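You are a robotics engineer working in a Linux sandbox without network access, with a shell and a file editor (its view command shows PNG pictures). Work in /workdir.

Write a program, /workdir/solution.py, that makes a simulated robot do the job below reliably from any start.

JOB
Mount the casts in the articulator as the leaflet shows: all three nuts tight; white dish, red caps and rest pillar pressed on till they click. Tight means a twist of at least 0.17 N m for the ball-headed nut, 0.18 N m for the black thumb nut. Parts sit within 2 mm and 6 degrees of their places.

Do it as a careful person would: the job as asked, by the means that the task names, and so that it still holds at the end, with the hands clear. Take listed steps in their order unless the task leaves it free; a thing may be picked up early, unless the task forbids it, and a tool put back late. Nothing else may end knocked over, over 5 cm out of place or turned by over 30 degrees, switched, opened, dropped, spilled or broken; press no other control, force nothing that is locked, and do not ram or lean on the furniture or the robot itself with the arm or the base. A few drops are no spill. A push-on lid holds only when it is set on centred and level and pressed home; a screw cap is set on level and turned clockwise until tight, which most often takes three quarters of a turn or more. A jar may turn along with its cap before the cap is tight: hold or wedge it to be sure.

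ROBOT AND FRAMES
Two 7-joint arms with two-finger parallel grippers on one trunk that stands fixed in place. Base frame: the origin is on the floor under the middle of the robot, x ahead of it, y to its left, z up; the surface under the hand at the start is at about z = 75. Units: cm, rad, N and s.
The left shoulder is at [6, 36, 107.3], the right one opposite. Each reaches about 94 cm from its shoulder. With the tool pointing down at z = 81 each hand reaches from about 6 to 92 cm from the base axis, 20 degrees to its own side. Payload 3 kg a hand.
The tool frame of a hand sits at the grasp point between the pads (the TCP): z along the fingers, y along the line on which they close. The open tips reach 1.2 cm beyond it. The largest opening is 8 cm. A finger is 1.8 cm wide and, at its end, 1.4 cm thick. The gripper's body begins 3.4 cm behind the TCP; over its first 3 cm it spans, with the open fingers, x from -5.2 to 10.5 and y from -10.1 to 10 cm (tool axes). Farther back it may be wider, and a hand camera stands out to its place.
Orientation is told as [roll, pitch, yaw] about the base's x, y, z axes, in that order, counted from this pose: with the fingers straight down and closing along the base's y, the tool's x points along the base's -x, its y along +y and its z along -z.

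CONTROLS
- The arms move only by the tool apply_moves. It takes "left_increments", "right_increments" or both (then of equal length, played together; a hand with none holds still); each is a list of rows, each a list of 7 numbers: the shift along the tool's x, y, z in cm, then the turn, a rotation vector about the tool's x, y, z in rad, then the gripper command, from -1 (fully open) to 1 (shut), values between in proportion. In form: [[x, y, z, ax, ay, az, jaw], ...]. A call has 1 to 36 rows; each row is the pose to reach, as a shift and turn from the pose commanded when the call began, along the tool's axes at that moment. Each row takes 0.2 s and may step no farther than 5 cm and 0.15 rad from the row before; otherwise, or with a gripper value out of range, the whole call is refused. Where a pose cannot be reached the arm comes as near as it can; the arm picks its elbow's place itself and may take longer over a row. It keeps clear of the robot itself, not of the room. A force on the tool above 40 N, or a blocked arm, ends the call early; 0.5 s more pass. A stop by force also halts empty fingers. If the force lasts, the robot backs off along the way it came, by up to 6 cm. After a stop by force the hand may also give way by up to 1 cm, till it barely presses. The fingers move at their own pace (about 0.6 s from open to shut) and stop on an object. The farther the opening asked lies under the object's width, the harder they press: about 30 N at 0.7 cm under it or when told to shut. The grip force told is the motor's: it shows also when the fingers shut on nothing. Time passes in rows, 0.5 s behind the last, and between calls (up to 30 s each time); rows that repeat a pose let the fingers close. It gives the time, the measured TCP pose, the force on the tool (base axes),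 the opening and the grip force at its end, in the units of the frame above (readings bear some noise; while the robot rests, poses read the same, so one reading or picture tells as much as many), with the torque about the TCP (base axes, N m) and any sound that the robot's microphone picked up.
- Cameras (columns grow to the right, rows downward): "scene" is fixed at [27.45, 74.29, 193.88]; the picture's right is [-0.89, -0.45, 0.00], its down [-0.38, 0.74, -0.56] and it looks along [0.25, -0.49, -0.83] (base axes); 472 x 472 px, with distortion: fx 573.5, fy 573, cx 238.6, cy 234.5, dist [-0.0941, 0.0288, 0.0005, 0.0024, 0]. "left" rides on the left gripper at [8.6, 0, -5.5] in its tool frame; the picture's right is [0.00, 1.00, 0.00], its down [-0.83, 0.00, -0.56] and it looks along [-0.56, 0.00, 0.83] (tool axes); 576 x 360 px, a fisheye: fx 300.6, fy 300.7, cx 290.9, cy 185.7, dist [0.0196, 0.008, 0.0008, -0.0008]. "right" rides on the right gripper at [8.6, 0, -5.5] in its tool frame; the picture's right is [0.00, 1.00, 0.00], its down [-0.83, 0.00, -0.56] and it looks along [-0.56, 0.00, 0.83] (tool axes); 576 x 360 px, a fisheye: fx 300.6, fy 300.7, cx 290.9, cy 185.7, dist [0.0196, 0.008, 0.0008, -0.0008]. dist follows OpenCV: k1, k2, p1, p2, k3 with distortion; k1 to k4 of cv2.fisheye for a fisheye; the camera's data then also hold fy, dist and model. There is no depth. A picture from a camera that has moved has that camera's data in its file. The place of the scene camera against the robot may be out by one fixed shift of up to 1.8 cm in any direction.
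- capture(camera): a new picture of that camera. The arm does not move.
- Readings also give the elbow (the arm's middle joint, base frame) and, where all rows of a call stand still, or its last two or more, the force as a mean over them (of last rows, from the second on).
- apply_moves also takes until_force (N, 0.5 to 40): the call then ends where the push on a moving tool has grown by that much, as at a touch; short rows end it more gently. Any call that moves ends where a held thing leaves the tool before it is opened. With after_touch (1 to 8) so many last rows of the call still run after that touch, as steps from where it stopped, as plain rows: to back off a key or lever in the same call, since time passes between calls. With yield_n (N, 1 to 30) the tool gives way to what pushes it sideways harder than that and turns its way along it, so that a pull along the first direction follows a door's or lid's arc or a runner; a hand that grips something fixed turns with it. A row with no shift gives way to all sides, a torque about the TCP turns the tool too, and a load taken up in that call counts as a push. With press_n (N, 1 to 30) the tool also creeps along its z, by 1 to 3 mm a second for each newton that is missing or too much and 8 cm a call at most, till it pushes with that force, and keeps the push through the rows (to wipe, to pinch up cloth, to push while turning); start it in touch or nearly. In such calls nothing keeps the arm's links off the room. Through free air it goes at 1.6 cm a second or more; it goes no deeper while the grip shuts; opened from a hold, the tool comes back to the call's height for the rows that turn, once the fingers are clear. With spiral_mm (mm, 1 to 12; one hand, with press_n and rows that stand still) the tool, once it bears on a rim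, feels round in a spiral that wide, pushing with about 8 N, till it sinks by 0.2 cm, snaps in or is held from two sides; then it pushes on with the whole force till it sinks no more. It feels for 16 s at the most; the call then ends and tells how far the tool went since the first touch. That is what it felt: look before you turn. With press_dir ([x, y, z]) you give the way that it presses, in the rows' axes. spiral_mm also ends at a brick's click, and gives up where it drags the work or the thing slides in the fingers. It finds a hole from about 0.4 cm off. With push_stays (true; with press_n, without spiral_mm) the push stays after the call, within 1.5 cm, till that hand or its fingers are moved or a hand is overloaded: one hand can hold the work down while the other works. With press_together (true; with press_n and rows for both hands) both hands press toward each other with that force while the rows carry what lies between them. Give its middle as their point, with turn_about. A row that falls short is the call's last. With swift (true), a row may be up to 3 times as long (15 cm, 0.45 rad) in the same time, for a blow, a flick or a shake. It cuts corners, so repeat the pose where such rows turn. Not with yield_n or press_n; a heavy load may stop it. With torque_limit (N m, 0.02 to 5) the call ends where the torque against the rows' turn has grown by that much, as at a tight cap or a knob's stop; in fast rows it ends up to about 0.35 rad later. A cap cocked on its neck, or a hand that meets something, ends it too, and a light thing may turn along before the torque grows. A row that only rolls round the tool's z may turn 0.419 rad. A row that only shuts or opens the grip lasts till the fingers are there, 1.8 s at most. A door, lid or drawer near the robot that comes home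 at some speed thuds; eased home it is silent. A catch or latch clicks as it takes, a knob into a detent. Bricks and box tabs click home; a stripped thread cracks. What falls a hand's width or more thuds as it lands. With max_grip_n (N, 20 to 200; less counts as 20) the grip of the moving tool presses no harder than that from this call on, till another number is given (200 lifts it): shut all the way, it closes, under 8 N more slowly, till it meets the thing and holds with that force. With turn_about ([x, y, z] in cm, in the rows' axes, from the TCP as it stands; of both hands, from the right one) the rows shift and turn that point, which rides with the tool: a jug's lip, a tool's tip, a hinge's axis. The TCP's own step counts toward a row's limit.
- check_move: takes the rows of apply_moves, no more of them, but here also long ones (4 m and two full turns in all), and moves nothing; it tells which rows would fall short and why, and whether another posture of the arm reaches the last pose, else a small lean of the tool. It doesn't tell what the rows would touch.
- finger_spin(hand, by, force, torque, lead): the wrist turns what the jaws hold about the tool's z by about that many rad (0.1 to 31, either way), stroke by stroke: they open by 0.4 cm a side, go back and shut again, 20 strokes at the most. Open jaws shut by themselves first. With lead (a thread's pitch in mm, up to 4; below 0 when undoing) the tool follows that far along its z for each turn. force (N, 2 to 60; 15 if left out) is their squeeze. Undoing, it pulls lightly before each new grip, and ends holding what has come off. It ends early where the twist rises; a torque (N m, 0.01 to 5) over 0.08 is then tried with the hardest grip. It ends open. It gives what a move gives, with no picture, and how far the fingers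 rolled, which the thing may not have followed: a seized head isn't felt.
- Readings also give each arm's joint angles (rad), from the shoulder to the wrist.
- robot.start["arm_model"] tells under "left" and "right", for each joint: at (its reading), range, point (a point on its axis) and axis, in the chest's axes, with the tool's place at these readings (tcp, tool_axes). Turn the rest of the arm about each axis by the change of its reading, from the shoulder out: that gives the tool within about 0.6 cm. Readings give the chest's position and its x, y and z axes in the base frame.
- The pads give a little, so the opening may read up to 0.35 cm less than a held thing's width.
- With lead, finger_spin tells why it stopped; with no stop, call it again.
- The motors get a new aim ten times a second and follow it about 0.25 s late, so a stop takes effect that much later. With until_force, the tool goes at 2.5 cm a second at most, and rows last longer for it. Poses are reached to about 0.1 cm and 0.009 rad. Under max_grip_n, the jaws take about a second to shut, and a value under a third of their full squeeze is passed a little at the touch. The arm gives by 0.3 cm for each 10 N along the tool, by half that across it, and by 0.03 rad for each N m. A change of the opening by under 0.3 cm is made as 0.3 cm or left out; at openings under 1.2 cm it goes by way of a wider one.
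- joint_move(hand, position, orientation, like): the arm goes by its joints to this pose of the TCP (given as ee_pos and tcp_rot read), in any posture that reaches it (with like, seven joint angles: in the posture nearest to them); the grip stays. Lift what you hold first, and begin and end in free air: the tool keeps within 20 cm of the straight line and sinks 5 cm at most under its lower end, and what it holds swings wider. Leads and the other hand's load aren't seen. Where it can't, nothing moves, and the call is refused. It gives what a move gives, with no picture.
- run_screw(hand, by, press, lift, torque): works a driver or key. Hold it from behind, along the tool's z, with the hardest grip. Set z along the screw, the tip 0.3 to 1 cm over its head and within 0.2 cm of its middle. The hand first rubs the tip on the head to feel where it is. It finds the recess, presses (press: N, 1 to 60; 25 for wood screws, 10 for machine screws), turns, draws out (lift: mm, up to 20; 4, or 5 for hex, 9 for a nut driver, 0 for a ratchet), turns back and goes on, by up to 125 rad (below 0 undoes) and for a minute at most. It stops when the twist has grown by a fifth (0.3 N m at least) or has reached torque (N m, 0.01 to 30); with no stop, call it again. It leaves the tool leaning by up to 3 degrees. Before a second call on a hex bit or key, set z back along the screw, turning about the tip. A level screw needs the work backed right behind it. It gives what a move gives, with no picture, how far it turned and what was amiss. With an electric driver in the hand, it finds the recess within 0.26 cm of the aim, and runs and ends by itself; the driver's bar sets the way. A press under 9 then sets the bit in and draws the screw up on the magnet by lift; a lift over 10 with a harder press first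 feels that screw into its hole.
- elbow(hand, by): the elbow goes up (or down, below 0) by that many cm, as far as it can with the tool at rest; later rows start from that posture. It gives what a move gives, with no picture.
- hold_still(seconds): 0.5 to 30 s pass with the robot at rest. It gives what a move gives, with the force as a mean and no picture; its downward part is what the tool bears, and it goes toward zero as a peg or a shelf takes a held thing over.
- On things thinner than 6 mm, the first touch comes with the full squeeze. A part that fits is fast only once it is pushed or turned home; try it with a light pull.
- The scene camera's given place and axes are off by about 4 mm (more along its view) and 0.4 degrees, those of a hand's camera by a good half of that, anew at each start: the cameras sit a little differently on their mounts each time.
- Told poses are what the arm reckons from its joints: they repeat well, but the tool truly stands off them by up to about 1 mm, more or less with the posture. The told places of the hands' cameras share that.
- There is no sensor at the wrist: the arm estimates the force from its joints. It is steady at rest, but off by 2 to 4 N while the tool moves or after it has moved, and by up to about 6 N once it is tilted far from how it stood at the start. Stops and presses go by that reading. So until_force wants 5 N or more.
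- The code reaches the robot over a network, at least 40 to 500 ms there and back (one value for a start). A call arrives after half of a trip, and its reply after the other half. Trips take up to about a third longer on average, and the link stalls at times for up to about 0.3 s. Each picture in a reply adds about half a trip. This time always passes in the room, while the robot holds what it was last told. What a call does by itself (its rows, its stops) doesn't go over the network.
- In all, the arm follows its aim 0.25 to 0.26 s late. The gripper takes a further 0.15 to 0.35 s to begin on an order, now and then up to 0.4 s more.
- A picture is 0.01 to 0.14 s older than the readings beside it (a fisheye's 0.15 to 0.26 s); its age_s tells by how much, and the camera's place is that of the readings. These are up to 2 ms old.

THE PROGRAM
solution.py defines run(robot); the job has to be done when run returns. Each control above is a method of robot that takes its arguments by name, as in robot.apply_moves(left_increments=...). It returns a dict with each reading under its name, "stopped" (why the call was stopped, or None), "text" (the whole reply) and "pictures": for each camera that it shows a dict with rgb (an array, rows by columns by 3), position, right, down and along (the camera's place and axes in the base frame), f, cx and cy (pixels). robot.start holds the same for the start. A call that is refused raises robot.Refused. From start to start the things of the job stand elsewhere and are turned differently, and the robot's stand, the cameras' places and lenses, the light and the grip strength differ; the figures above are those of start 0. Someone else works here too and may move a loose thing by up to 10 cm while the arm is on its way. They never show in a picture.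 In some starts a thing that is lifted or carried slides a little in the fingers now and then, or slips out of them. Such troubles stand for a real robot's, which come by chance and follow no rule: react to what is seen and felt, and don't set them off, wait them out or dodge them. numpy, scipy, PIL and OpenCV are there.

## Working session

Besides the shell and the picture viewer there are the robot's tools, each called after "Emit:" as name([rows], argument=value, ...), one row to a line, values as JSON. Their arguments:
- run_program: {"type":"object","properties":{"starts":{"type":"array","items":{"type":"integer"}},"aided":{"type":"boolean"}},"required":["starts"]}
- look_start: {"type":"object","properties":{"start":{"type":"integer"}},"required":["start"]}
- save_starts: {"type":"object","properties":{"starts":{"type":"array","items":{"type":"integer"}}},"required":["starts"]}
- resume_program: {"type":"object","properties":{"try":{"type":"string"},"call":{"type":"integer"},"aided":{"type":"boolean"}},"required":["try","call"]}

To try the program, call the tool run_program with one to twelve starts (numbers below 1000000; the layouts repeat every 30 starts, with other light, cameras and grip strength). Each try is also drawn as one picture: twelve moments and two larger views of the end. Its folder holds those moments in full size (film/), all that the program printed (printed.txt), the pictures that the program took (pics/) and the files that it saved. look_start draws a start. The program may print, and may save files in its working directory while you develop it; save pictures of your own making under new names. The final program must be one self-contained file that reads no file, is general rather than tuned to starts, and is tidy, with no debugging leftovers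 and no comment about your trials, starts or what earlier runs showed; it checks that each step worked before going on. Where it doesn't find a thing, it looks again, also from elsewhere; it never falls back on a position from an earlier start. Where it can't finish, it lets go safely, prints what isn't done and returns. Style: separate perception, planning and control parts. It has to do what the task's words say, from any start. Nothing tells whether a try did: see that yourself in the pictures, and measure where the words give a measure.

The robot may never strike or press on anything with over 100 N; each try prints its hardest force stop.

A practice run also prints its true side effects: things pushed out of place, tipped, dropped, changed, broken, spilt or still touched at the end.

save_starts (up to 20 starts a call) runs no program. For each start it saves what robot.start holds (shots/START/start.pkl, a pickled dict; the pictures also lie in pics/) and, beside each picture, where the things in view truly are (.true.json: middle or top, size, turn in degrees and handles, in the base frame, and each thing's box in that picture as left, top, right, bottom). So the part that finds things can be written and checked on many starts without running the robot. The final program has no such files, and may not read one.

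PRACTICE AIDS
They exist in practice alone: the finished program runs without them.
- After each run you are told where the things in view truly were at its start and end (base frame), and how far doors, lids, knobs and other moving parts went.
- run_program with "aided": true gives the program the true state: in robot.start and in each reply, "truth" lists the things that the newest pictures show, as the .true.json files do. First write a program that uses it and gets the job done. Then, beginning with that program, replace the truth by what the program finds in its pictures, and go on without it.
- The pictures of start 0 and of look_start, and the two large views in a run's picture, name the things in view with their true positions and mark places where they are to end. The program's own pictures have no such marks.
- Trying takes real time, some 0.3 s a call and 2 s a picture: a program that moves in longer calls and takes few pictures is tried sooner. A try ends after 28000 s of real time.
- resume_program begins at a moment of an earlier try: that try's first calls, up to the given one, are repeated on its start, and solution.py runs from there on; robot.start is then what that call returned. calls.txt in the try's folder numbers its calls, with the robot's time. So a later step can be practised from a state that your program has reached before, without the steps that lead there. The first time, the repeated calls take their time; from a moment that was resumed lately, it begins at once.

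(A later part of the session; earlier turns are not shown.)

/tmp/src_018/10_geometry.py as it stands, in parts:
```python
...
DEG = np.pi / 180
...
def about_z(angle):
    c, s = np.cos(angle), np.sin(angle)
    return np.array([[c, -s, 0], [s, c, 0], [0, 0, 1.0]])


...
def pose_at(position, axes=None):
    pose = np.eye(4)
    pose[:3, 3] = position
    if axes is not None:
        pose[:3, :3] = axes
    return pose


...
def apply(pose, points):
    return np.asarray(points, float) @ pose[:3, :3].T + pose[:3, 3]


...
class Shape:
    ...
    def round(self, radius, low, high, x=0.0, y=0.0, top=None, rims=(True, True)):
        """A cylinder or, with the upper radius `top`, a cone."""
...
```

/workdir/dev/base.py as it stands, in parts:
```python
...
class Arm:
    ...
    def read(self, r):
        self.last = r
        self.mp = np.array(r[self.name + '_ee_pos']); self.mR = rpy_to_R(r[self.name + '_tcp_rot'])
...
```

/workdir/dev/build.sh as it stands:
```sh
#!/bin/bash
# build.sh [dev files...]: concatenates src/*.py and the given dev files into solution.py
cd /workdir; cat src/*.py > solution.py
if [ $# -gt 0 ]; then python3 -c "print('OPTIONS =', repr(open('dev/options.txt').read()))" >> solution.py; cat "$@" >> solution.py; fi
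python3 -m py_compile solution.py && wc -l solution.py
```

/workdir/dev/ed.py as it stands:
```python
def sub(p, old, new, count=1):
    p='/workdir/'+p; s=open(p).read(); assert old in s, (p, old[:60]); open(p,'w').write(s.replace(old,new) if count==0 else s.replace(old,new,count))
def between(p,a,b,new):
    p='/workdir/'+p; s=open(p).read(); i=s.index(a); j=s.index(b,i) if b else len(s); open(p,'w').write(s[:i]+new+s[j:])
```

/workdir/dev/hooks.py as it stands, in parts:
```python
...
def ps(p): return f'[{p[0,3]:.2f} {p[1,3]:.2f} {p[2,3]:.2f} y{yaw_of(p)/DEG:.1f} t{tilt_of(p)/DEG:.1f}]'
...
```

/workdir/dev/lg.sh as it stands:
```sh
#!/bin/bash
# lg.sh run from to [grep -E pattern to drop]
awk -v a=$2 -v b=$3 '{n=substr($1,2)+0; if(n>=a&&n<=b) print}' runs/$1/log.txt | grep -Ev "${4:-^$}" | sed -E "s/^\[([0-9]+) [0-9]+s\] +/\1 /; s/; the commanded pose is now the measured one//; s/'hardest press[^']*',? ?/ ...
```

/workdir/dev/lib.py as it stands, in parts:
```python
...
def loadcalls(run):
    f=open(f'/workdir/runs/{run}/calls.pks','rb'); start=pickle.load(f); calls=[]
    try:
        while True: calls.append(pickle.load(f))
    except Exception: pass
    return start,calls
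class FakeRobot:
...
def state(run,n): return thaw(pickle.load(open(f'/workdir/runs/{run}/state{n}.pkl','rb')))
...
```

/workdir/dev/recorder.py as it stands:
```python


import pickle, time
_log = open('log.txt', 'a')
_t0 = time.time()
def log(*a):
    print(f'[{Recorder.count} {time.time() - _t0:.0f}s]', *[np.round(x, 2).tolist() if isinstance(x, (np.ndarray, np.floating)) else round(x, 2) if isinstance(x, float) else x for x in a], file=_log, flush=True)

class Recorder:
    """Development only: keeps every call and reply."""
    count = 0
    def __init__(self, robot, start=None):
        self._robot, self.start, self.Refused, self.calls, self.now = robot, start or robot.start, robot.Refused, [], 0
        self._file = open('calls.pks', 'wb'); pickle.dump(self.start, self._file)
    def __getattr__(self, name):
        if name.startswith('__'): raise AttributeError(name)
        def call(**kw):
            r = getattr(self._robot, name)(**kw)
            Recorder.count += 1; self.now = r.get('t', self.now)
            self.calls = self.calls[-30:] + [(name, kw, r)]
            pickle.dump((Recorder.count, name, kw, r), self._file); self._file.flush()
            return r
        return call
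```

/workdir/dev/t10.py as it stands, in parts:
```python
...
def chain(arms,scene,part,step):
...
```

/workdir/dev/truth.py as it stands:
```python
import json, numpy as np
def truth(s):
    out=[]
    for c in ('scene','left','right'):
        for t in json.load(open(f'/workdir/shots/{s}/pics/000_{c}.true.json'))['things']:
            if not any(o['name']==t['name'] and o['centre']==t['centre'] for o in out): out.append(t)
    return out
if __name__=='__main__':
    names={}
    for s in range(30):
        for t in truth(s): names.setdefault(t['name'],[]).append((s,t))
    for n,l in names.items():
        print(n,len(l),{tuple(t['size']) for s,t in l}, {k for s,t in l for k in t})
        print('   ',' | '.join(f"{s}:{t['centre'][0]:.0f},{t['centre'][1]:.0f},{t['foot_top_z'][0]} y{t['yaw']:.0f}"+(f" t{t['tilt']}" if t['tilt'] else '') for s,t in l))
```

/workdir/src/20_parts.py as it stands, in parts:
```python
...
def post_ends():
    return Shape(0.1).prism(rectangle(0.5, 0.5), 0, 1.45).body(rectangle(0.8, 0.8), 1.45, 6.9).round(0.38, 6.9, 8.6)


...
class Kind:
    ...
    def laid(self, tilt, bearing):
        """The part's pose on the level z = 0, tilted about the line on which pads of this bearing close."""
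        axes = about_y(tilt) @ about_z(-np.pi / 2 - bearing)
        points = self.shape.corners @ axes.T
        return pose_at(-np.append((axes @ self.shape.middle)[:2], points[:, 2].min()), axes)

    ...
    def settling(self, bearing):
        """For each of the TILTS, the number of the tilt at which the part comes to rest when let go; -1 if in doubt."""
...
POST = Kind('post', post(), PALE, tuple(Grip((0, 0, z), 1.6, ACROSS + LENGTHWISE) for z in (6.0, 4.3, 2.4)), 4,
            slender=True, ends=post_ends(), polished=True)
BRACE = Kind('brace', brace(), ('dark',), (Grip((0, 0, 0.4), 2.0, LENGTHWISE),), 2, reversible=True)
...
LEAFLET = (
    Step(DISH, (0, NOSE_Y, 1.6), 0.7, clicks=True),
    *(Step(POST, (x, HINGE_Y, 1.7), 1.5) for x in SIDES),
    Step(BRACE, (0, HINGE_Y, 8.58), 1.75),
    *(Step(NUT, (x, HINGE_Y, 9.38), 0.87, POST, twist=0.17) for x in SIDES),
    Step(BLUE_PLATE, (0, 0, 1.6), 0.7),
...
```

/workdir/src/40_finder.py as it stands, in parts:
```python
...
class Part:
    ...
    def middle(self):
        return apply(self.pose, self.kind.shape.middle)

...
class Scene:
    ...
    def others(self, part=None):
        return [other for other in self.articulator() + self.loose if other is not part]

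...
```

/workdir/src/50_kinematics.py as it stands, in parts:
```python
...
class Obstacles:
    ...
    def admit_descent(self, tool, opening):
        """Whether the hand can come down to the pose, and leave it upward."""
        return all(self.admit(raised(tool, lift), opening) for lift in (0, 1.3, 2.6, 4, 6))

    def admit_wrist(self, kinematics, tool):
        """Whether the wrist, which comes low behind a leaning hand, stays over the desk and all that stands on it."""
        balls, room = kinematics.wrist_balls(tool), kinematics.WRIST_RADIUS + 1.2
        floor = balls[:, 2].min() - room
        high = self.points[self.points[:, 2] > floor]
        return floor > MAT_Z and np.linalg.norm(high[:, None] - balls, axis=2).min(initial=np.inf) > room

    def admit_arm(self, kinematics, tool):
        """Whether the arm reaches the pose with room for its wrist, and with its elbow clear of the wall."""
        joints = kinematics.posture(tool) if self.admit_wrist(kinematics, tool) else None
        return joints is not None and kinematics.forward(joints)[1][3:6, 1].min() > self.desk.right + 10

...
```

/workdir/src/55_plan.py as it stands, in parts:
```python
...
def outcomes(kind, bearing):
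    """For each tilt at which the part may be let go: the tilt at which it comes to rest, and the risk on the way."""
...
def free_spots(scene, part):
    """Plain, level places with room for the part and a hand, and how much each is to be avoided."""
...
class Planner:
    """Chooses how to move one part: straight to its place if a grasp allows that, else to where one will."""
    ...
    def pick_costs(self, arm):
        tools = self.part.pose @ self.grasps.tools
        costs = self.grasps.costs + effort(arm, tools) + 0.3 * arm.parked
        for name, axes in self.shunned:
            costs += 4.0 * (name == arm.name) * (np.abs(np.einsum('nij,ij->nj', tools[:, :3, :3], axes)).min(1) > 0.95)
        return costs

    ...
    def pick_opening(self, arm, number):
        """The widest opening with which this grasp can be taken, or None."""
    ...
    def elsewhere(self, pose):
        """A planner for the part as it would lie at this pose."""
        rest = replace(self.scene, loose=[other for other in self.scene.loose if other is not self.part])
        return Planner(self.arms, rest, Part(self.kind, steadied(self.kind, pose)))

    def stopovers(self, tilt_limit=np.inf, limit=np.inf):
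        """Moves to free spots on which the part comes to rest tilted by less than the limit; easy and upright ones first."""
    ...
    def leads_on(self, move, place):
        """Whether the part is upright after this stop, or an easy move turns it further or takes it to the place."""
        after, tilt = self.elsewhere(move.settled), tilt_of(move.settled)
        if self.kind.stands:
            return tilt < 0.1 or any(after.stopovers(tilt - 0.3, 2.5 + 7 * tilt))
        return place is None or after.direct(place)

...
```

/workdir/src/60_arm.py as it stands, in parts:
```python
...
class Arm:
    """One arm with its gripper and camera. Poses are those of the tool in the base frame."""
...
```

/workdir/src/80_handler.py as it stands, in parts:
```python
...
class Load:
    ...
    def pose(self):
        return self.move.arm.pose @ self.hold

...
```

```bash
cd /workdir; : > dev/options.txt; dev/build.sh dev/recorder.py dev/hooks.py; python3 -c "import ast;ast.parse(open('solution.py').read())"; wc -l solution.py
```

```text
2979 solution.py
2979 solution.py
```

Emit:
run_program(starts=[98,103,97,111], aided=true)

```text
start 98: the program ran to its end; ended at 1721 s after 635 calls; force stops 0; side effects: none; picture: runs/022_start98/film.png
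truly, at the start (base frame, cm): lower articulator frame middle [70.4, -1.8, 76.5], turned -82.0 degrees; square post middle [77.5, 33.0, 80.2], turned -90.0 degrees; square post middle [77.5, 26.5, 80.2], turned -90.0 degrees; cross brace middle [77.5, 18.5, 77.0], turned -90.0 degrees; blue mounting plate middle [49.5, 10.6, 76.5], turned -60.0 degrees; yellow mounted cast middle [67.7, 24.0, 77.6], turned -90.0 degrees; red wax bite middle [66.3, 45.2, 75.5], turned -56.0 degrees; blue mounted cast middle [56.3, 37.1, 77.9], turned -38.0 degrees; orange mounting plate middle [50.7, -3.6, 76.4], turned 34.0 degrees; upper articulator frame middle [67.7, -20.3, 77.3], turned 154.0 degrees; incisal pin middle [77.5, -40.5, 82.1], turned -90.0 degrees; ball-headed nut middle [65.1, -36.1, 77.2], turned 29.0 degrees; ball-headed nut middle [93.9, -37.1, 76.4], turned 100.0 degrees; black thumb nut middle [79.9, -31.3, 76.4], turned 165.0 degrees; white incisal dish middle [65.1, -42.1, 76.5], turned -160.0 degrees; red joint cap middle [51.9, -19.0, 76.5], turned 38.0 degrees
truly, at the end (base frame, cm): lower articulator frame middle [62.6, 0.7, 76.5], turned -82.0 degrees; square post middle [69.1, -3.0, 81.0], turned 4.0 degrees; square post middle [67.7, 6.1, 81.0], turned 4.0 degrees; cross brace middle [68.4, 1.7, 84.0], turned -82.0 degrees; blue mounting plate middle [62.8, 0.8, 77.4], turned 98.0 degrees; yellow mounted cast middle [62.5, 0.7, 79.4], turned -82.0 degrees; red wax bite middle [62.3, 0.7, 81.4], turned -82.0 degrees; blue mounted cast middle [62.5, 0.7, 83.7], turned -82.0 degrees; orange mounting plate middle [62.8, 0.7, 86.7], turned -171.0 degrees; upper articulator frame middle [62.5, 0.7, 87.3], turned -82.0 degrees; incisal pin middle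 [56.6, -0.2, 84.1], turned -69.0 degrees; ball-headed nut middle [67.7, 6.1, 85.8], turned -156.0 degrees; ball-headed nut middle [69.1, -3.0, 85.8], turned -121.0 degrees; black thumb nut middle [62.8, 0.7, 87.9], turned 142.0 degrees; white incisal dish middle [56.7, -0.1, 77.3], turned 66.0 degrees; red joint cap middle [67.6, 6.1, 88.0], turned -69.0 degrees
Trying again: the post has slipped out of the fingers.
Trying again: the right arm stopped on its way (stopped in row 7 (right hand): the held thing left the tool; the commanded pose is now the measured one).
Trying again: the left arm stopped on its way (stopped in row 13 (left hand): the held thing left the tool; the commanded pose is now the measured one).
Trying again: the right arm stopped on its way (stopped in row 14 (right hand): the held thing left the tool; the commanded pose is now the measured one).
The casts are mounted.

start 103: the program ran to its end; ended at 1324 s after 692 calls; force stops 0; side effects: none; picture: runs/022_start103/film.png
truly, at the start (base frame, cm): lower articulator frame middle [69.9, 7.4, 76.5], turned -98.0 degrees; square post middle [76.8, 42.0, 80.2], turned -92.0 degrees; square post middle [76.6, 35.5, 80.2], turned -92.0 degrees; cross brace middle [76.3, 27.5, 77.0], turned -92.0 degrees; blue mounting plate middle [94.0, 39.4, 75.8], turned -89.0 degrees; yellow mounted cast middle [66.8, 33.4, 77.6], turned -92.0 degrees; red wax bite middle [66.1, 50.4, 75.9], turned 107.0 degrees; blue mounted cast middle [49.9, 43.8, 77.9], turned 99.0 degrees; orange mounting plate middle [64.1, 22.1, 77.2], turned -177.0 degrees; upper articulator frame middle [73.0, -10.6, 77.4], turned 69.0 degrees; incisal pin middle [77.5, -30.5, 82.1], turned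 -90.0 degrees; ball-headed nut middle [67.1, -41.7, 76.4], turned -29.0 degrees; ball-headed nut middle [79.9, -26.4, 77.2], turned -1.0 degrees; black thumb nut middle [51.0, -27.5, 76.5], turned 116.0 degrees; white incisal dish middle [86.9, -31.7, 75.7], turned -160.0 degrees; red joint cap middle [60.5, -33.7, 76.5], turned 103.0 degrees
truly, at the end (base frame, cm): lower articulator frame middle [58.9, 5.2, 76.5], turned -97.0 degrees; square post middle [54.5, 29.9, 76.6], turned -126.0 degrees; square post middle [65.2, 9.0, 81.0], turned -7.0 degrees; cross brace middle [76.3, 27.5, 77.0], turned -92.0 degrees; blue mounting plate middle [94.0, 39.4, 75.8], turned -89.0 degrees; yellow mounted cast middle [66.8, 33.4, 77.6], turned -92.0 degrees; red wax bite middle [66.1, 50.5, 75.9], turned 107.0 degrees; blue mounted cast middle [49.9, 43.8, 77.9], turned 99.0 degrees; orange mounting plate middle [64.1, 22.1, 77.2], turned -177.0 degrees; upper articulator frame middle [73.0, -10.6, 77.4], turned 69.0 degrees; incisal pin middle [77.5, -30.5, 82.1], turned -90.0 degrees; ball-headed nut middle [67.1, -41.7, 76.4], turned -29.0 degrees; ball-headed nut middle [79.9, -26.4, 77.2], turned -1.0 degrees; black thumb nut middle [51.0, -27.5, 76.5], turned 116.0 degrees; white incisal dish middle [52.9, 5.9, 77.3], turned 153.0 degrees; red joint cap middle [60.5, -33.7, 76.5], turned 103.0 degrees
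Trying again: the left arm stopped on its way (stopped in row 11 (left hand): the held thing left the tool; the commanded pose is now the measured one).
Trying again: the post could not be turned upright.
Trying again: the post could not be turned upright.
Trying again: the post could not be turned upright.
Trying again: the post could not be turned upright.
Trying again: the post could not be turned upright.
Trying again: the post has slipped out of the fingers.
Trying again: the post could not be turned upright.
Stopped: the post could not be turned upright. Not done: post, brace, ball-headed nut, ball-headed nut, blue plate, yellow cast, wax bite, blue cast, orange plate, upper frame, pin, thumb nut, red cap, red cap, rest pillar.

start 97: the program ran to its end; ended at 1457 s after 581 calls; force stops 0; side effects: none; picture: runs/022_start97/film.png
truly, at the start (base frame, cm): lower articulator frame middle [74.4, 10.2, 76.5], turned -99.0 degrees; square post middle [81.9, 44.5, 80.2], turned -89.0 degrees; square post middle [81.9, 38.0, 80.2], turned -89.0 degrees; cross brace middle [82.0, 30.0, 77.0], turned -89.0 degrees; blue mounting plate middle [73.7, 53.3, 75.8], turned -120.0 degrees; yellow mounted cast middle [72.2, 35.4, 77.6], turned -89.0 degrees; red wax bite middle [92.0, 42.1, 75.5], turned -51.0 degrees; blue mounted cast middle [56.6, 47.8, 77.9], turned 143.0 degrees; orange mounting plate middle [61.3, 0.5, 76.4], turned 7.0 degrees; upper articulator frame middle [71.9, -13.9, 77.8], turned 7.0 degrees; incisal pin middle [82.5, -30.5, 82.1], turned -90.0 degrees; ball-headed nut middle [62.5, -18.8, 77.2], turned 105.0 degrees; ball-headed nut middle [52.1, -15.8, 76.4], turned -58.0 degrees; black thumb nut middle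 [58.1, 8.2, 75.6], turned 105.0 degrees; white incisal dish middle [84.5, -37.1, 75.7], turned -48.0 degrees; red joint cap middle [56.2, -29.1, 76.5], turned -171.0 degrees
truly, at the end (base frame, cm): lower articulator frame middle [64.8, 2.0, 76.5], turned -90.0 degrees; square post middle [70.7, -2.6, 81.0], turned -94.0 degrees; square post middle [70.6, 6.6, 81.0], turned -94.0 degrees; cross brace middle [70.7, 2.0, 84.0], turned -89.0 degrees; blue mounting plate middle [65.0, 2.0, 77.4], turned 179.0 degrees; yellow mounted cast middle [64.8, 2.0, 79.4], turned -91.0 degrees; red wax bite middle [64.6, 2.0, 81.4], turned -92.0 degrees; blue mounted cast middle [64.8, 2.0, 83.7], turned -91.0 degrees; orange mounting plate middle [65.0, 2.0, 86.7], turned -1.0 degrees; upper articulator frame middle [64.7, 2.0, 87.3], turned -90.0 degrees; incisal pin middle [58.7, 2.0, 84.1], turned -68.0 degrees; ball-headed nut middle [70.6, 6.6, 85.8], turned 175.0 degrees; ball-headed nut middle [70.7, -2.6, 85.8], turned -75.0 degrees; black thumb nut middle [65.0, 2.0, 87.9], turned -171.0 degrees; white incisal dish middle [58.8, 1.9, 77.3], turned -99.0 degrees; red joint cap middle [70.5, 6.6, 88.0], turned -98.0 degrees
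Trying again: the lower frame has moved.
The casts are mounted.

start 111: the program ran to its end; ended at 1727 s after 595 calls; force stops 0; side effects: none; picture: runs/022_start111/film.png
truly, at the start (base frame, cm): lower articulator frame middle [69.6, -12.4, 76.5], turned -78.0 degrees; square post middle [75.0, 27.6, 80.2], turned -85.0 degrees; square post middle [75.6, 21.1, 80.2], turned -85.0 degrees; cross brace middle [76.3, 13.2, 77.0], turned -85.0 degrees; blue mounting plate middle [88.6, 28.7, 75.8], turned 73.0 degrees; yellow mounted cast middle [66.1, 17.7, 77.6], turned -85.0 degrees; red wax bite middle [51.7, 2.4, 76.2], turned 83.0 degrees; blue mounted cast middle [63.1, 4.5, 77.9], turned 174.0 degrees; orange mounting plate middle [56.0, 38.3, 76.4], turned 52.0 degrees; upper articulator frame middle [50.8, -13.7, 76.0], turned -4.0 degrees; incisal pin middle [75.3, -46.3, 82.1], turned -91.0 degrees; ball-headed nut middle [57.2, -28.2, 77.2], turned 170.0 degrees; ball-headed nut middle [65.0, -56.1, 76.4], turned 36.0 degrees; black thumb nut middle [54.4, -40.9, 76.4], turned 92.0 degrees; white incisal dish middle [73.5, -35.3, 76.5], turned 22.0 degrees; red joint cap middle [78.7, -37.1, 76.5], turned 71.0 degrees
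truly, at the end (base frame, cm): lower articulator frame middle [56.1, -7.9, 76.5], turned -91.0 degrees; square post middle [61.8, -12.7, 81.0], turned -6.0 degrees; square post middle [62.0, -3.5, 81.0], turned -95.0 degrees; cross brace middle [61.9, -8.0, 84.0], turned -91.0 degrees; blue mounting plate middle [56.3, -7.9, 77.4], turned 88.0 degrees; yellow mounted cast middle [56.1, -7.9, 79.4], turned -92.0 degrees; red wax bite middle [55.8, -7.9, 81.4], turned -93.0 degrees; blue mounted cast middle [56.0, -7.9, 83.7], turned -92.0 degrees; orange mounting plate middle [56.2, -7.9, 86.7], turned 0.0 degrees; upper articulator frame middle [56.0, -7.9, 87.3], turned -91.0 degrees; incisal pin middle [50.1, -7.8, 84.1], turned 122.0 degrees; ball-headed nut middle [62.0, -3.5, 85.8], turned -33.0 degrees; ball-headed nut middle [61.8, -12.7, 85.8], turned 152.0 degrees; black thumb nut middle [56.2, -7.9, 87.9], turned -148.0 degrees; white incisal dish middle [50.1, -7.8, 77.3], turned -9.0 degrees; red joint cap middle [61.7, -12.6, 88.0], turned -20.0 degrees
Trying again: the hands had no room to move the brace.
Trying again: the right arm stopped on its way (stopped in row 4 (right hand): the held thing left the tool; the commanded pose is now the measured one).
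The casts are mounted.
```

```bash
cd /workdir; python3 dev/sm.py 022; grep -n "SETBACK" runs/022_start103/log.txt | head -3; W=240 dev/lg.sh 022_start103 110 200 'hover|frame 0|calibrated|  seat|joint_move|lower False' | head -90
```

```text
022_start103 [691 1952s scene[] |0@56 snap |1@79 J |2@103 STOP115(stopped in row 11 (left hand): the held thing left the ) 
  !!115 'left arm stopped on its way (stopped in row 11 (left hand): held thing left tool; commanded pose is now measu
 stop lowfind122:0.05 stop 
  !!212 'post could not be turned upright')
 stop 
  !!302 'post could not be turned upright')
 stop 
  !!392 'post could not be turned upright')
 stop 
  !!482 'post could not be turned upright')
 stop 
  !!572 'post could not be turned upright')
 stop 
  !!598 'post has slipped out of fingers')
 STOP599(stopped in row 1 (left hand): the held thing left the t) stop lowfind605:0.08 stop 
  !!691 'post could not be turned upright')

022_start111 [594 3164s scene[] way:upper frame stop way:wax bite stop J |0@87 snap |1@111 |2@133 |3@154 stop 
  !!177 'hands had no room to move brace')
 |4@198 s12.5 s12.5 T9.53 |5@233 s12.5 s12.5 s12.5 s12.5 T0.04 |6@273 J |7@297 |8@318 |9@339 |10@360 |11@381 |12@403 STOP414(stopped in row 4 (right hand): the held thing left the ) 
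  !!414 'right arm stopped on its way (stopped in row 4 (right hand): held thing left tool; commanded pose is now meas
 stop |13@442 s12.5 s12.5 T9.29 T0.54 |14@494 snap |15@517 snap |16@540 stop snap p27 |17@580 |finished@594
022_start97 [580 2745s scene[] way:orange plate stop 
  !!49 'lower frame has moved')
 |0@81 J snap |1@106 JJ |2@131 |3@152 |4@173 s12.5 s12.5 T9.44 |5@206 s12.5 s12.5 T9.37 |6@243 |7@265 |8@286 stop |9@322 |10@343 |11@365 |12@386 |13@407 stop s12.5 s12.5 T9.2 T1.13 |14@475 J snap |15@500 snap |16@523 stop J p27 snap p30 |17@565 |finished@580
022_start98 [634 3294s scene[] |0@55 spiral snap |1@80 
  !!92 'post has slipped out of fingers')
 |2@118 |3@139 |4@160 s12.5 s12.5 T10.0 |5@195 stop STOP215(stopped in row 7 (right hand): the held thing left the ) 
  !!215 'right arm stopped on its way (stopped in row 7 (right hand): held thing left tool; commanded pose is now meas
 stop s12.5 s12.5 s12.5 s12.5 T0.02 |6@273 |7@294 |8@316 STOP328(stopped in row 13 (left hand): the held thing left the ) 
  !!328 'left arm stopped on its way (stopped in row 13 (left hand): held thing left tool; commanded pose is now measu
 |9@356 spiral spiral spiral |10@389 |11@410 |12@432 stop lowfind437:0.02 |13@458 s12.5 s12.5 T9.36 T0.47 |14@511 snap |15@534 snap |16@557 stop JJ STOP572(stopped in row 14 (right hand): the held thing left the) 
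  !!572 'right arm stopped on its way (stopped in row 14 (right hand): held thing left tool; commanded pose is now mea
 stop JJJJ snap p27 |17@620 |finished@634
63:[115 383s] !! SETBACK Setback('the left arm stopped on its way (stopped in row 11 (left hand): the held thing left the tool; the commanded pose is now the measured one)')
126:[212 654s] !! SETBACK Setback('the post could not be turned upright')
187:[302 887s] !! SETBACK Setback('the post could not be turned upright')
114 picked 1.56 29.2 hold-plan [0.01,-0,-0.04] [0,-0.1,-0]
115 STOP row 11: the held thing left the tool [70.03 20.07 88.20 y0 t180]
115 !! SETBACK Setback('the left arm stopped on its way (row 11: the held thing left the tool)')
118 plan none 0.0s
118 plan 2.0s left stop [54.45 34.10 76.60 y180 t90]->[54.45 34.10 76.60 y180 t90] open 3.4 at [-0,-0.6,6] lean 0 0 yaw 0 -90.0
122 find post 0.8s 0.05 [78.02 16.59 75.00 y-6.6 t0] mid [78.02,16.59,79.3] 9.11 []
122 find post 0.9s 0.34 [72.56 22.08 77.24 y-172.6 t101.9] mid [72.95,17.9,76.35] 3.63 [([73,18,76.3],88,102)]
126 find post 0.9s 0.43 [72.53 22.09 77.29 y-171.7 t102.3] mid [72.93,17.9,76.37] 0.03 [([73,18,76.3],88,102)]
126 plan none 0.0s
126 plan 2.5s left stop [54.45 34.10 76.60 y180 t90]->[54.45 34.10 76.60 y180 t90] open 3.4 at [-0,-0.79,5.9] lean 5.57 7.5 yaw -85.02 -90.0
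128 recheck 0.43 [72.93,17.89,76.38] [72.52 22.07 77.31 y-171.7 t102.5]
133 picked 1.56 28.6 hold-plan [-0.03,-0.02,-0.04] [-0.4,-0.1,-0.2]
135 lower True [0.07,0.01,0.81] [0.2,0.1,-0.3] [-28.22 -8.15 1.74 y-82.4 t90.1] [2.5,0.8,1.9]
137 plan none 0.0s
137 plan 1.4s left stop [54.45 34.10 76.60 y180 t90]->[54.45 34.10 76.60 y180 t90] open 3.4 at [-0,-0.6,6] lean 0 0 yaw -90 -90.0
141 find post 0.9s 0.38 [54.53 34.05 76.60 y179.6 t90] mid [54.5,29.75,76.6] 0.07 [([54.6,29.8,76.6],-138,90)]
141 plan none 0.0s
141 plan 1.8s left stop [54.45 34.10 76.60 y180 t90]->[54.45 34.10 76.60 y180 t90] open 3.4 at [-0,-0.6,6] lean 0.04 0 yaw -90.33 -90.0
143 recheck 0.38 [54.51,29.71,76.6] [54.54 34.01 76.61 y179.5 t90.1]
148 picked 1.56 29 hold-plan [0,0,-0.02] [-0.2,-0.1,-0]
150 lower True [0.03,-0.02,0.79] [0.2,-0.4,-0.4] [-28.22 -8.16 1.69 y-82.2 t90.1] [1,-0.3,1.4]
152 plan none 0.0s
152 plan 1.9s left stop [54.45 34.10 76.60 y180 t90]->[54.45 34.10 76.60 y180 t90] open 3.4 at [-0,-0.6,6] lean 0 0 yaw -90 -90.0
156 find post 1.0s 0.33 [54.48 34.05 76.60 y179.7 t90] mid [54.46,29.75,76.6] 0.05 [([54.5,29.8,76.6],-130,90)]
156 plan none 0.0s
156 plan 2.0s left stop [54.45 34.10 76.60 y180 t90]->[54.45 34.10 76.60 y180 t90] open 3.4 at [-0,-0.6,6] lean 0.05 0 yaw -90.23 -90.0
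158 recheck 0.33 [54.45,29.73,76.6] [54.47 34.03 76.60 y179.7 t90]
163 picked 1.56 29.1 hold-plan [0.01,-0.02,0] [-0.1,0.1,-0.2]
165 lower True [-0.02,0.03,0.8] [0.2,-0.2,-0] [-28.26 -8.28 1.68 y-81.9 t90.4] [0.6,0.5,1.8]
167 plan none 0.0s
167 plan 1.9s left stop [54.45 34.10 76.60 y180 t90]->[54.45 34.10 76.60 y180 t90] open 3.4 at [-0,-0.6,6] lean 0 0 yaw -90 -90.0
171 find post 1.0s 0.38 [54.43 34.16 76.61 y-179.9 t90] mid [54.44,29.86,76.6] 0.06 [([54.5,30,76.6],-137,90)]
171 plan none 0.0s
171 plan 1.9s left stop [54.45 34.10 76.60 y180 t90]->[54.45 34.10 76.60 y180 t90] open 3.4 at [-0,-0.6,6] lean 0.05 0 yaw -89.92 -90.0
173 recheck 0.38 [54.42,29.85,76.6] [54.42 34.15 76.61 y180 t90.1]
178 picked 1.56 29.5 hold-plan [-0.07,-0.01,-0.05] [-0.1,0.2,-0.1]
180 lower True [0.02,-0.02,0.8] [-0.1,0.1,-0.1] [-28.13 -8.20 1.70 y-82.5 t90.1] [0.3,-0.5,0]
182 plan none 0.1s
182 plan 1.8s left stop [54.45 34.10 76.60 y180 t90]->[54.45 34.10 76.60 y180 t90] open 3.4 at [-0,-0.6,6] lean 0 0 yaw -90 -90.0
186 find post 0.9s 0.35 [54.44 33.99 76.61 y179.8 t90.1] mid [54.43,29.69,76.6] 0.12 [([54.5,29.8,76.6],-133,90)]
186 plan none 0.1s
186 plan 1.7s left stop [54.45 34.10 76.60 y180 t90]->[54.45 34.10 76.60 y180 t90] open 3.4 at [-0,-0.6,6] lean 0.06 0 yaw -90.21 -90.0
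188 recheck 0.35 [54.45,29.7,76.6] [54.47 34.00 76.61 y179.7 t90.1]
193 picked 1.56 28.8 hold-plan [0.03,-0.02,0] [0,-0,-0.2]
195 lower True [0.02,-0.04,0.79] [0.1,0,0.1] [-28.21 -8.24 1.66 y-82.3 t90.1] [-1,1.5,1]
197 plan none 0.1s
197 plan 1.7s left stop [54.45 34.10 76.60 y180 t90]->[54.45 34.10 76.60 y180 t90] open 3.4 at [-0,-0.6,6] lean 0 0 yaw -90 -90.0
```

```bash
cd /workdir/dev; cat > t32.py <<'E'
from synth import *
import t10
run='022_start103'; st,_=loadcalls(run); arms=[Arm(FakeRobot(st),h) for h in('left','right')]; scene=state(run,2)
part=[p for p in scene.loose if p.kind is POST][0]
part.pose=pose_at([54.5,29.75,75.8],about_z(0))@POST.laid(90*DEG,0.0); print(ps(part.pose),part.middle)
for yaw in range(0,360,90):
    p=pose_at([54.5,29.75,75.8],about_z(yaw*DEG))@POST.laid(90*DEG,0.0)
    if abs(p[1,3]-34.05)<.3: part.pose=p
print(ps(part.pose)); print([(p.kind.name[:8],p.middle[:2].round().tolist()) for p in scene.others(part)])
pl=Planner(arms,scene,part); t0=time.time()
for k,m in enumerate(itertools.islice(pl.stopovers(),60)):
    a,b=part.pose@m.grasp,m.target@m.grasp
    if k<60: print(k,m.arm.name[0],f'{np.arccos(-a[2,2])/DEG:.0f}/{np.arccos(-b[2,2])/DEG:.0f}',ps(m.settled),apply(m.settled,POST.shape.middle)[:2].round(),m.settled[:2,2].round(1),pl.leads_on(m,None),f'{time.time()-t0:.1f}')
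G=pl.grasps; arm=arms[0]; c=pl.pick_costs(arm); tools=part.pose@G.tools
for k in np.argsort(c)[:np.isfinite(c).sum()]:
    t=tools[k]
    if 40*DEG<abs(G.pitches[k])<50*DEG and G.costs[k]<.7: print(round(c[k],1),round(G.pitches[k]/DEG),t[:3,3].round(1),t[:3,2].round(1),t[:3,0].round(1),pl.obstacles.admit_descent(t,2.3),pl.obstacles.admit_wrist(arm.kinematics,t),pl.pick_opening(arm,k))
E
python3 t32.py
```

```text
[50.20 29.75 76.60 y-90.0 t90.0] [54.5  29.75 76.6 ]
[54.50 34.05 76.60 y180.0 t90.0]
[('lower fr', [59.0, 5.0]), ('white di', [53.0, 6.0]), ('post', [65.0, 9.0]), ('upper fr', [73.0, -11.0]), ('blue cas', [50.0, 44.0]), ('yellow c', [67.0, 33.0]), ('orange p', [64.0, 22.0]), ('blue pla', [94.0, 39.0]), ('wax bite', [66.0, 50.0]), ('brace', [76.0, 28.0]), ('pin', [77.0, -31.0]), ('thumb nu', [51.0, -28.0]), ('ball-hea', [67.0, -42.0]), ('ball-hea', [80.0, -26.0]), ('rest pil', [56.0, -34.0]), ('red cap', [75.0, -22.0]), ('red cap', [60.0, -34.0])]
0 l 0/0 [54.45 34.10 76.60 y180.0 t90.0] [54. 30.] [-0. -1.] False 0.2
1 l 0/0 [55.95 34.10 76.60 y180.0 t90.0] [56. 30.] [-0. -1.] False 0.2
2 l 0/0 [56.60 33.52 76.60 y150.0 t90.0] [54. 30.] [-0.5 -0.9] False 0.3
3 l 0/0 [52.30 63.52 75.80 y-150.0 t90.0] [54. 60.] [ 0.5 -0.9] False 0.3
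4 l 0/0 [49.23 60.45 75.80 y-120.0 t90.0] [53. 58.] [ 0.9 -0.5] False 0.3
5 l 0/0 [50.73 61.95 75.80 y-120.0 t90.0] [54. 60.] [ 0.9 -0.5] False 0.3
6 l 0/0 [58.10 33.52 76.60 y150.0 t90.0] [56. 30.] [-0.5 -0.9] False 0.4
7 l 0/0 [48.65 58.30 75.80 y-90.0 t90.0] [53. 58.] [1. 0.] False 0.4
8 l 0/0 [50.15 59.80 75.80 y-90.0 t90.0] [54. 60.] [1. 0.] False 0.4
9 l 0/0 [49.23 56.15 75.80 y-60.0 t90.0] [53. 58.] [0.9 0.5] False 0.4
10 l 0/0 [50.73 57.65 75.80 y-60.0 t90.0] [54. 60.] [0.9 0.5] False 0.5
11 l 0/0 [75.45 64.10 75.80 y180.0 t90.0] [75. 60.] [-0. -1.] False 0.5
12 l 0/0 [54.45 34.10 76.60 y180.0 t90.0] [54. 30.] [-0. -1.] False 0.6
13 l 0/0 [55.95 34.10 76.60 y180.0 t90.0] [56. 30.] [-0. -1.] False 0.7
14 l 0/0 [56.60 33.52 76.60 y150.0 t90.0] [54. 30.] [-0.5 -0.9] False 0.7
15 l 0/0 [52.30 63.52 75.80 y-150.0 t90.0] [54. 60.] [ 0.5 -0.9] False 0.7
16 l 0/0 [49.23 60.45 75.80 y-120.0 t90.0] [53. 58.] [ 0.9 -0.5] False 0.7
17 l 0/0 [50.73 61.95 75.80 y-120.0 t90.0] [54. 60.] [ 0.9 -0.5] False 0.7
18 l 0/0 [58.10 33.52 76.60 y150.0 t90.0] [56. 30.] [-0.5 -0.9] False 0.8
19 l 0/0 [48.65 58.30 75.80 y-90.0 t90.0] [53. 58.] [1. 0.] False 0.8
20 l 0/0 [50.15 59.80 75.80 y-90.0 t90.0] [54. 60.] [1. 0.] False 0.8
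21 l 0/0 [49.23 56.15 75.80 y-60.0 t90.0] [53. 58.] [0.9 0.5] False 0.9
22 l 0/0 [50.73 57.65 75.80 y-60.0 t90.0] [54. 60.] [0.9 0.5] False 0.9
23 l 0/0 [75.45 64.10 75.80 y180.0 t90.0] [75. 60.] [-0. -1.] False 0.9
24 l 0/0 [54.45 34.10 76.60 y180.0 t90.0] [54. 30.] [-0. -1.] False 1.1
25 l 0/0 [55.95 34.10 76.60 y180.0 t90.0] [56. 30.] [-0. -1.] False 1.1
26 l 0/0 [56.60 33.52 76.60 y150.0 t90.0] [54. 30.] [-0.5 -0.9] False 1.1
27 l 0/0 [52.30 63.52 75.80 y-150.0 t90.0] [54. 60.] [ 0.5 -0.9] False 1.1
28 l 0/0 [49.23 60.45 75.80 y-120.0 t90.0] [53. 58.] [ 0.9 -0.5] False 1.2
29 l 0/0 [50.73 61.95 75.80 y-120.0 t90.0] [54. 60.] [ 0.9 -0.5] False 1.2
30 l 0/0 [58.10 33.52 76.60 y150.0 t90.0] [56. 30.] [-0.5 -0.9] False 1.2
31 l 0/0 [48.65 58.30 75.80 y-90.0 t90.0] [53. 58.] [1. 0.] False 1.2
32 l 0/0 [50.15 59.80 75.80 y-90.0 t90.0] [54. 60.] [1. 0.] False 1.3
33 l 0/0 [49.23 56.15 75.80 y-60.0 t90.0] [53. 58.] [0.9 0.5] False 1.3
34 l 0/0 [50.73 57.65 75.80 y-60.0 t90.0] [54. 60.] [0.9 0.5] False 1.3
35 l 0/0 [75.45 64.10 75.80 y180.0 t90.0] [75. 60.] [-0. -1.] False 1.3
36 l 8/8 [54.45 34.10 76.60 y180.0 t90.0] [54. 30.] [-0. -1.] False 1.5
37 l 8/8 [55.95 34.10 76.60 y180.0 t90.0] [56. 30.] [-0. -1.] False 1.5
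38 l 8/8 [56.60 33.52 76.60 y150.0 t90.0] [54. 30.] [-0.5 -0.9] False 1.5
39 l 8/8 [49.23 60.45 75.80 y-120.0 t90.0] [53. 58.] [ 0.9 -0.5] False 1.6
40 l 8/8 [52.30 63.52 75.80 y-150.0 t90.0] [54. 60.] [ 0.5 -0.9] False 1.6
41 l 8/8 [50.73 61.95 75.80 y-120.0 t90.0] [54. 60.] [ 0.9 -0.5] False 1.6
42 l 8/8 [58.10 33.52 76.60 y150.0 t90.0] [56. 30.] [-0.5 -0.9] False 1.6
43 l 8/8 [48.65 58.30 75.80 y-90.0 t90.0] [53. 58.] [1. 0.] False 1.7
44 l 8/8 [50.15 59.80 75.80 y-90.0 t90.0] [54. 60.] [1. 0.] False 1.7
45 l 8/8 [49.23 56.15 75.80 y-60.0 t90.0] [53. 58.] [0.9 0.5] False 1.7
46 l 8/8 [50.73 57.65 75.80 y-60.0 t90.0] [54. 60.] [0.9 0.5] False 1.7
47 l 8/8 [50.80 54.58 75.80 y-30.0 t90.0] [53. 58.] [0.5 0.9] False 1.8
48 l 8/8 [54.45 34.10 76.60 y180.0 t90.0] [54. 30.] [-0. -1.] False 1.9
49 l 8/8 [55.95 34.10 76.60 y180.0 t90.0] [56. 30.] [-0. -1.] False 1.9
50 l 8/8 [56.60 33.52 76.60 y150.0 t90.0] [54. 30.] [-0.5 -0.9] False 2.0
51 l 8/8 [52.30 63.52 75.80 y-150.0 t90.0] [54. 60.] [ 0.5 -0.9] False 2.0
52 l 8/8 [49.23 60.45 75.80 y-120.0 t90.0] [53. 58.] [ 0.9 -0.5] False 2.0
53 l 8/8 [50.73 61.95 75.80 y-120.0 t90.0] [54. 60.] [ 0.9 -0.5] False 2.0
54 l 8/8 [58.10 33.52 76.60 y150.0 t90.0] [56. 30.] [-0.5 -0.9] False 2.1
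55 l 8/8 [50.15 59.80 75.80 y-90.0 t90.0] [54. 60.] [1. 0.] False 2.1
56 l 8/8 [48.65 58.30 75.80 y-90.0 t90.0] [53. 58.] [1. 0.] False 2.1
57 l 8/8 [57.45 34.10 76.60 y180.0 t90.0] [57. 30.] [-0. -1.] False 2.1
58 l 8/8 [75.45 64.10 75.80 y180.0 t90.0] [75. 60.] [-0. -1.] False 2.2
59 l 8/8 [50.73 57.65 75.80 y-60.0 t90.0] [54. 60.] [0.9 0.5] False 2.2
3.5 -45 [54.5 27.8 76.8] [ 0.   0.7 -0.7] [0.  0.7 0.7] False True None
3.8 -45 [54.5 27.6 77. ] [ 0.   0.7 -0.7] [0.  0.7 0.7] False True None
```

```bash
cd /workdir/dev; cat >> t32.py <<'E'
print('----')
for m in list(itertools.islice(pl.stopovers(),12))[2:]:
    after=pl.elsewhere(m.settled); G=after.grasps; c=after.pick_costs(arm); tools=after.part.pose@G.tools
    ks=[k for k in np.argsort(c)[:np.isfinite(c).sum()] if abs(G.pitches[k])<80*DEG]
    ok=[k for k in ks if after.pick_opening(arm,k)]
    print(after.part.middle[:2].round(),m.settled[:2,2].round(1),len(ks),sorted({(round(G.pitches[k]/DEG)) for k in ok}),[(round(c[k],1),round(G.pitches[k]/DEG),after.obstacles.admit_descent(tools[k],2.3),after.obstacles.admit_wrist(arm.kinematics,tools[k])) for k in ks if abs(G.pitches[k])<50*DEG][:3], len(list(itertools.islice(after.stopovers(1.2),3))))
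sp,c=free_spots(scene,part); o=np.argsort(c); print(len(sp),[(sp[k].round().tolist(),round(c[k],1)) for k in o[:200:6]])
E
python3 t32.py | sed -n '/----/,$p'
```

```text
----
[54. 30.] [-0.5 -0.9] 219 [-75, -68, -60, -52, -45, 75] [(np.float64(4.3), -45, False, np.True_), (np.float64(4.6), -45, False, np.True_), (np.float64(4.7), -45, False, np.True_)] 0
[54. 60.] [ 0.5 -0.9] 91 [-75, -68, -60, -52, -45] [(np.float64(5.1), -45, False, np.True_), (np.float64(5.6), -45, False, np.True_), (np.float64(6.1), -45, False, np.True_)] 0
[53. 58.] [ 0.9 -0.5] 63 [-75, -68, -60, -52, -45] [(np.float64(5.1), -45, False, np.True_), (np.float64(5.6), -45, False, np.True_), (np.float64(6.1), -45, False, np.True_)] 0
[54. 60.] [ 0.9 -0.5] 63 [-75, -68, -60, -52, -45] [(np.float64(5.1), -45, False, np.True_), (np.float64(5.6), -45, False, np.True_), (np.float64(6.1), -45, False, np.True_)] 0
[56. 30.] [-0.5 -0.9] 219 [-75, -68, -60, -52, -45, 75] [(np.float64(4.2), -45, False, np.True_), (np.float64(4.5), -45, False, np.True_), (np.float64(4.6), -45, False, np.True_)] 0
[53. 58.] [1. 0.] 83 [-75, -68, -60, -52, -45, 60, 68] [(np.float64(5.1), -45, False, np.True_), (np.float64(5.6), -45, False, np.True_), (np.float64(6.1), -45, False, np.True_)] 0
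[54. 60.] [1. 0.] 70 [-75, -68, -60, -52, -45, 60] [(np.float64(5.1), -45, False, np.True_), (np.float64(5.6), -45, False, np.True_), (np.float64(6.1), -45, False, np.True_)] 0
[53. 58.] [0.9 0.5] 108 [-75, -68, -60, -52, -45, 60, 68, 75] [(np.float64(5.1), -45, False, np.True_), (np.float64(5.6), -45, False, np.True_), (np.float64(6.1), -45, False, np.True_)] 0
[54. 60.] [0.9 0.5] 108 [-75, -68, -60, -52, -45, 60, 68, 75] [(np.float64(5.1), -45, False, np.True_), (np.float64(5.6), -45, False, np.True_), (np.float64(6.1), -45, False, np.True_)] 0
[75. 60.] [-0. -1.] 108 [-75, -68, -60, -52, -45, 60, 68, 75] [(np.float64(5.1), -45, False, np.True_), (np.float64(5.6), -45, False, np.True_), (np.float64(6.1), -45, False, np.True_)] 0
304 [([54.0, 30.0], np.float64(0.9)), ([56.0, 31.0], np.float64(2.0)), ([54.0, 60.0], np.float64(2.3)), ([77.0, 58.0], np.float64(2.4)), ([80.0, 58.0], np.float64(2.5)), ([84.0, 57.0], np.float64(2.6)), ([56.0, 36.0], np.float64(2.7)), ([65.0, -24.0], np.float64(2.8)), ([56.0, 58.0], np.float64(3.1)), ([59.0, 40.0], np.float64(3.2)), ([56.0, 27.0], np.float64(3.4)), ([86.0, -41.0], np.float64(3.5)), ([57.0, -17.0], np.float64(3.6)), ([66.0, -24.0], np.float64(3.7)), ([72.0, 58.0], np.float64(3.9)), ([59.0, -24.0], np.float64(4.0)), ([74.0, 55.0], np.float64(4.2)), ([68.0, -26.0], np.float64(4.3)), ([57.0, 57.0], np.float64(4.5)), ([65.0, 60.0], np.float64(4.6)), ([57.0, 31.0], np.float64(5.0)), ([56.0, -21.0], np.float64(5.6)), ([57.0, -14.0], np.float64(5.9)), ([69.0, -27.0], np.float64(6.5)), ([60.0, 58.0], np.float64(6.9)), ([68.0, -24.0], np.float64(7.4)), ([56.0, 25.0], np.float64(8.2)), ([59.0, -17.0], np.float64(9.0)), ([89.0, -38.0], np.float64(9.7)), ([62.0, 42.0], np.float64(10.3)), ([59.0, 37.0], np.float64(10.9)), ([71.0, 57.0], np.float64(11.2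)), ([65.0, -29.0], np.float64(11.6)), ([80.0, -0.0], np.float64(12.3))]
```

```bash
cd /workdir/dev; cat > t33.py <<'E'
exec(open('t32.py').read().split('pl=Planner')[0])
pl=Planner(arms,scene,part); m=list(itertools.islice(pl.stopovers(),12))[7]; after=pl.elsewhere(m.settled)
old=Planner.move_for
def mf(self,arm,number,target,settled=None):
    r=old(self,arm,number,target,settled); t=target@self.grasps.tools[number]
    print(ps(settled),'tool',t[:3,3].round(1),t[:3,2].round(1),t[:3,0].round(1),self.obstacles.admit_descent(t,2.5),self.obstacles.admit_wrist(arm.kinematics,t),self.obstacles.admit_arm(arm.kinematics,t),bool(r)); return r
Planner.move_for=mf
print(len(list(itertools.islice(after.stopovers(1.2),3))))
E
python3 t33.py | head -50
```

```text
[50.20 29.75 76.60 y-90.0 t90.0] [54.5  29.75 76.6 ]
[54.50 34.05 76.60 y180.0 t90.0]
[('lower fr', [59.0, 5.0]), ('white di', [53.0, 6.0]), ('post', [65.0, 9.0]), ('upper fr', [73.0, -11.0]), ('blue cas', [50.0, 44.0]), ('yellow c', [67.0, 33.0]), ('orange p', [64.0, 22.0]), ('blue pla', [94.0, 39.0]), ('wax bite', [66.0, 50.0]), ('brace', [76.0, 28.0]), ('pin', [77.0, -31.0]), ('thumb nu', [51.0, -28.0]), ('ball-hea', [67.0, -42.0]), ('ball-hea', [80.0, -26.0]), ('rest pil', [56.0, -34.0]), ('red cap', [75.0, -22.0]), ('red cap', [60.0, -34.0])]
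0
```

```bash
cd /workdir/dev; cat > t33.py <<'E'
exec(open('t32.py').read().split('pl=Planner')[0])
pl=Planner(arms,scene,part); m=list(itertools.islice(pl.stopovers(),12))[7]; after=pl.elsewhere(m.settled)
old=Planner.landings
def ld(self,arm,number,released,settled,*a):
    r=list(old(self,arm,number,released,settled,*a)); print('landings',len(r),ps(released),ps(settled)); return r
Planner.landings=ld
print(len(list(itertools.islice(after.stopovers(1.2),3))))
for b in np.unique(after.grasps.bearings):
    r,k=outcomes(POST,b); print(b,np.round(r[np.r_[-8:8]]/DEG),k[np.r_[-8:8]])
print(POST.shape.centroid, POST.settling(0.0)[:40])
E
python3 t33.py | tail -n +4 | head -50; git -C /workdir log 2>/dev/null | head -3
```

```text
0
-1.5707963267948966 [-90. -90. -90. -90. -90. -90.   0.   0.   0.   0.   0.  90.  90.  90.
  90.  90.] [inf inf inf inf inf inf inf inf inf inf inf inf inf inf inf inf]
0.0 [-90. -90. -90. -90. -90. -90.   0.   0.   0.   0.   0.  90.  90.  90.
  90.  90.] [inf inf inf inf inf inf inf inf inf inf inf inf inf inf inf inf]
1.5707963267948966 [-90. -90. -90. -90. -90. -90.   0.   0.   0.   0.   0.  90.  90.  90.
  90.  90.] [inf inf inf inf inf inf inf inf inf inf inf inf inf inf inf inf]
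3.141592653589793 [-90. -90. -90. -90. -90. -90.   0.   0.   0.   0.   0.  90.  90.  90.
  90.  90.] [inf inf inf inf inf inf inf inf inf inf inf inf inf inf inf inf]
[-1.08237317e-18 -1.61003009e-18  4.05646310e+00] [ 0  0  0 36 36 36 36 36 36 36 36 36 36 36 36 36 36 36 36 36 36 36 36 36
 36 36 36 36 36 36 36 36 36 36 36 36 36 36 36 36]
```

```bash
cd /workdir/dev; cat > e.py <<'E'
from ed import *
sub('src/20_parts.py','slender=True, ends=post_ends(), polished=True)','slender=True, stands=False, ends=post_ends(), polished=True)')
E
python3 e.py; cat t13.py; cat > t34.py <<'E'
exec(open('t32.py').read().split('pl=Planner')[0])
print(t10.chain(arms,scene,part,LEAFLET[2]))
E
python3 t34.py | tail -1
```

```text
from t10 import *
import warnings; warnings.simplefilter('ignore')
rng=np.random.default_rng(int(sys.argv[1])); tot=0
for k in KINDS.values():
    if sys.argv[1]=='0': print(k.name,[round(tilt_of(r)/DEG) for r in k.rests],end='; ')
for run in sys.argv[2:]:
    st,_=loadcalls(run); arms=[Arm(FakeRobot(st),h) for h in('left','right')]
    for n,step in enumerate(LEAFLET):
        kind=step.kind
        for trial in range(4):
            scene=state(run,n); part=[p for p in scene.loose if p.kind is kind][0]; obs=obstacles_of(scene,part); home=part.middle
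            r=rng.integers(len(kind.rests)) if kind.shape.radius<2.6 else 1 if kind.slender else 0
            while True:
                place=home+rng.uniform(0,1)**.6*(scene.frame.middle-home)+rng.normal(0,3,3); yaw=rng.uniform(0,6.3)
                part.pose=steadied(kind,pose_at([*place[:2],scene.desk.level(place)],about_z(yaw))@kind.rests[r])
                if obs.admit_part(kind.shape,shifted(part.pose,.1*UP),0.0): break
            t=tilt_of(part.pose); c=chain(arms,scene,part,step); tot+=1
            if 'NONE' in c or c.count('|')>3 or 'NOVIEW' in c: print(run[4:],kind.name,f't{t/DEG:.0f}',place[:2].round(),apply(inverse(scene.frame.pose),place)[:2].round(),c[:150])
print(tot)
l 0/0 z6.0 t90@54,34 | l 0/0 z6.0 t90@54,34 | l 0/0 z6.0 t90@54,34 | l 0/0 z6.0 t90@54,34 | l 0/0 z6.0 t90@54,34 | l 0/0 z6.0 t90@54,34 | l 0/0 z6.0 t90@54,34 28s
```

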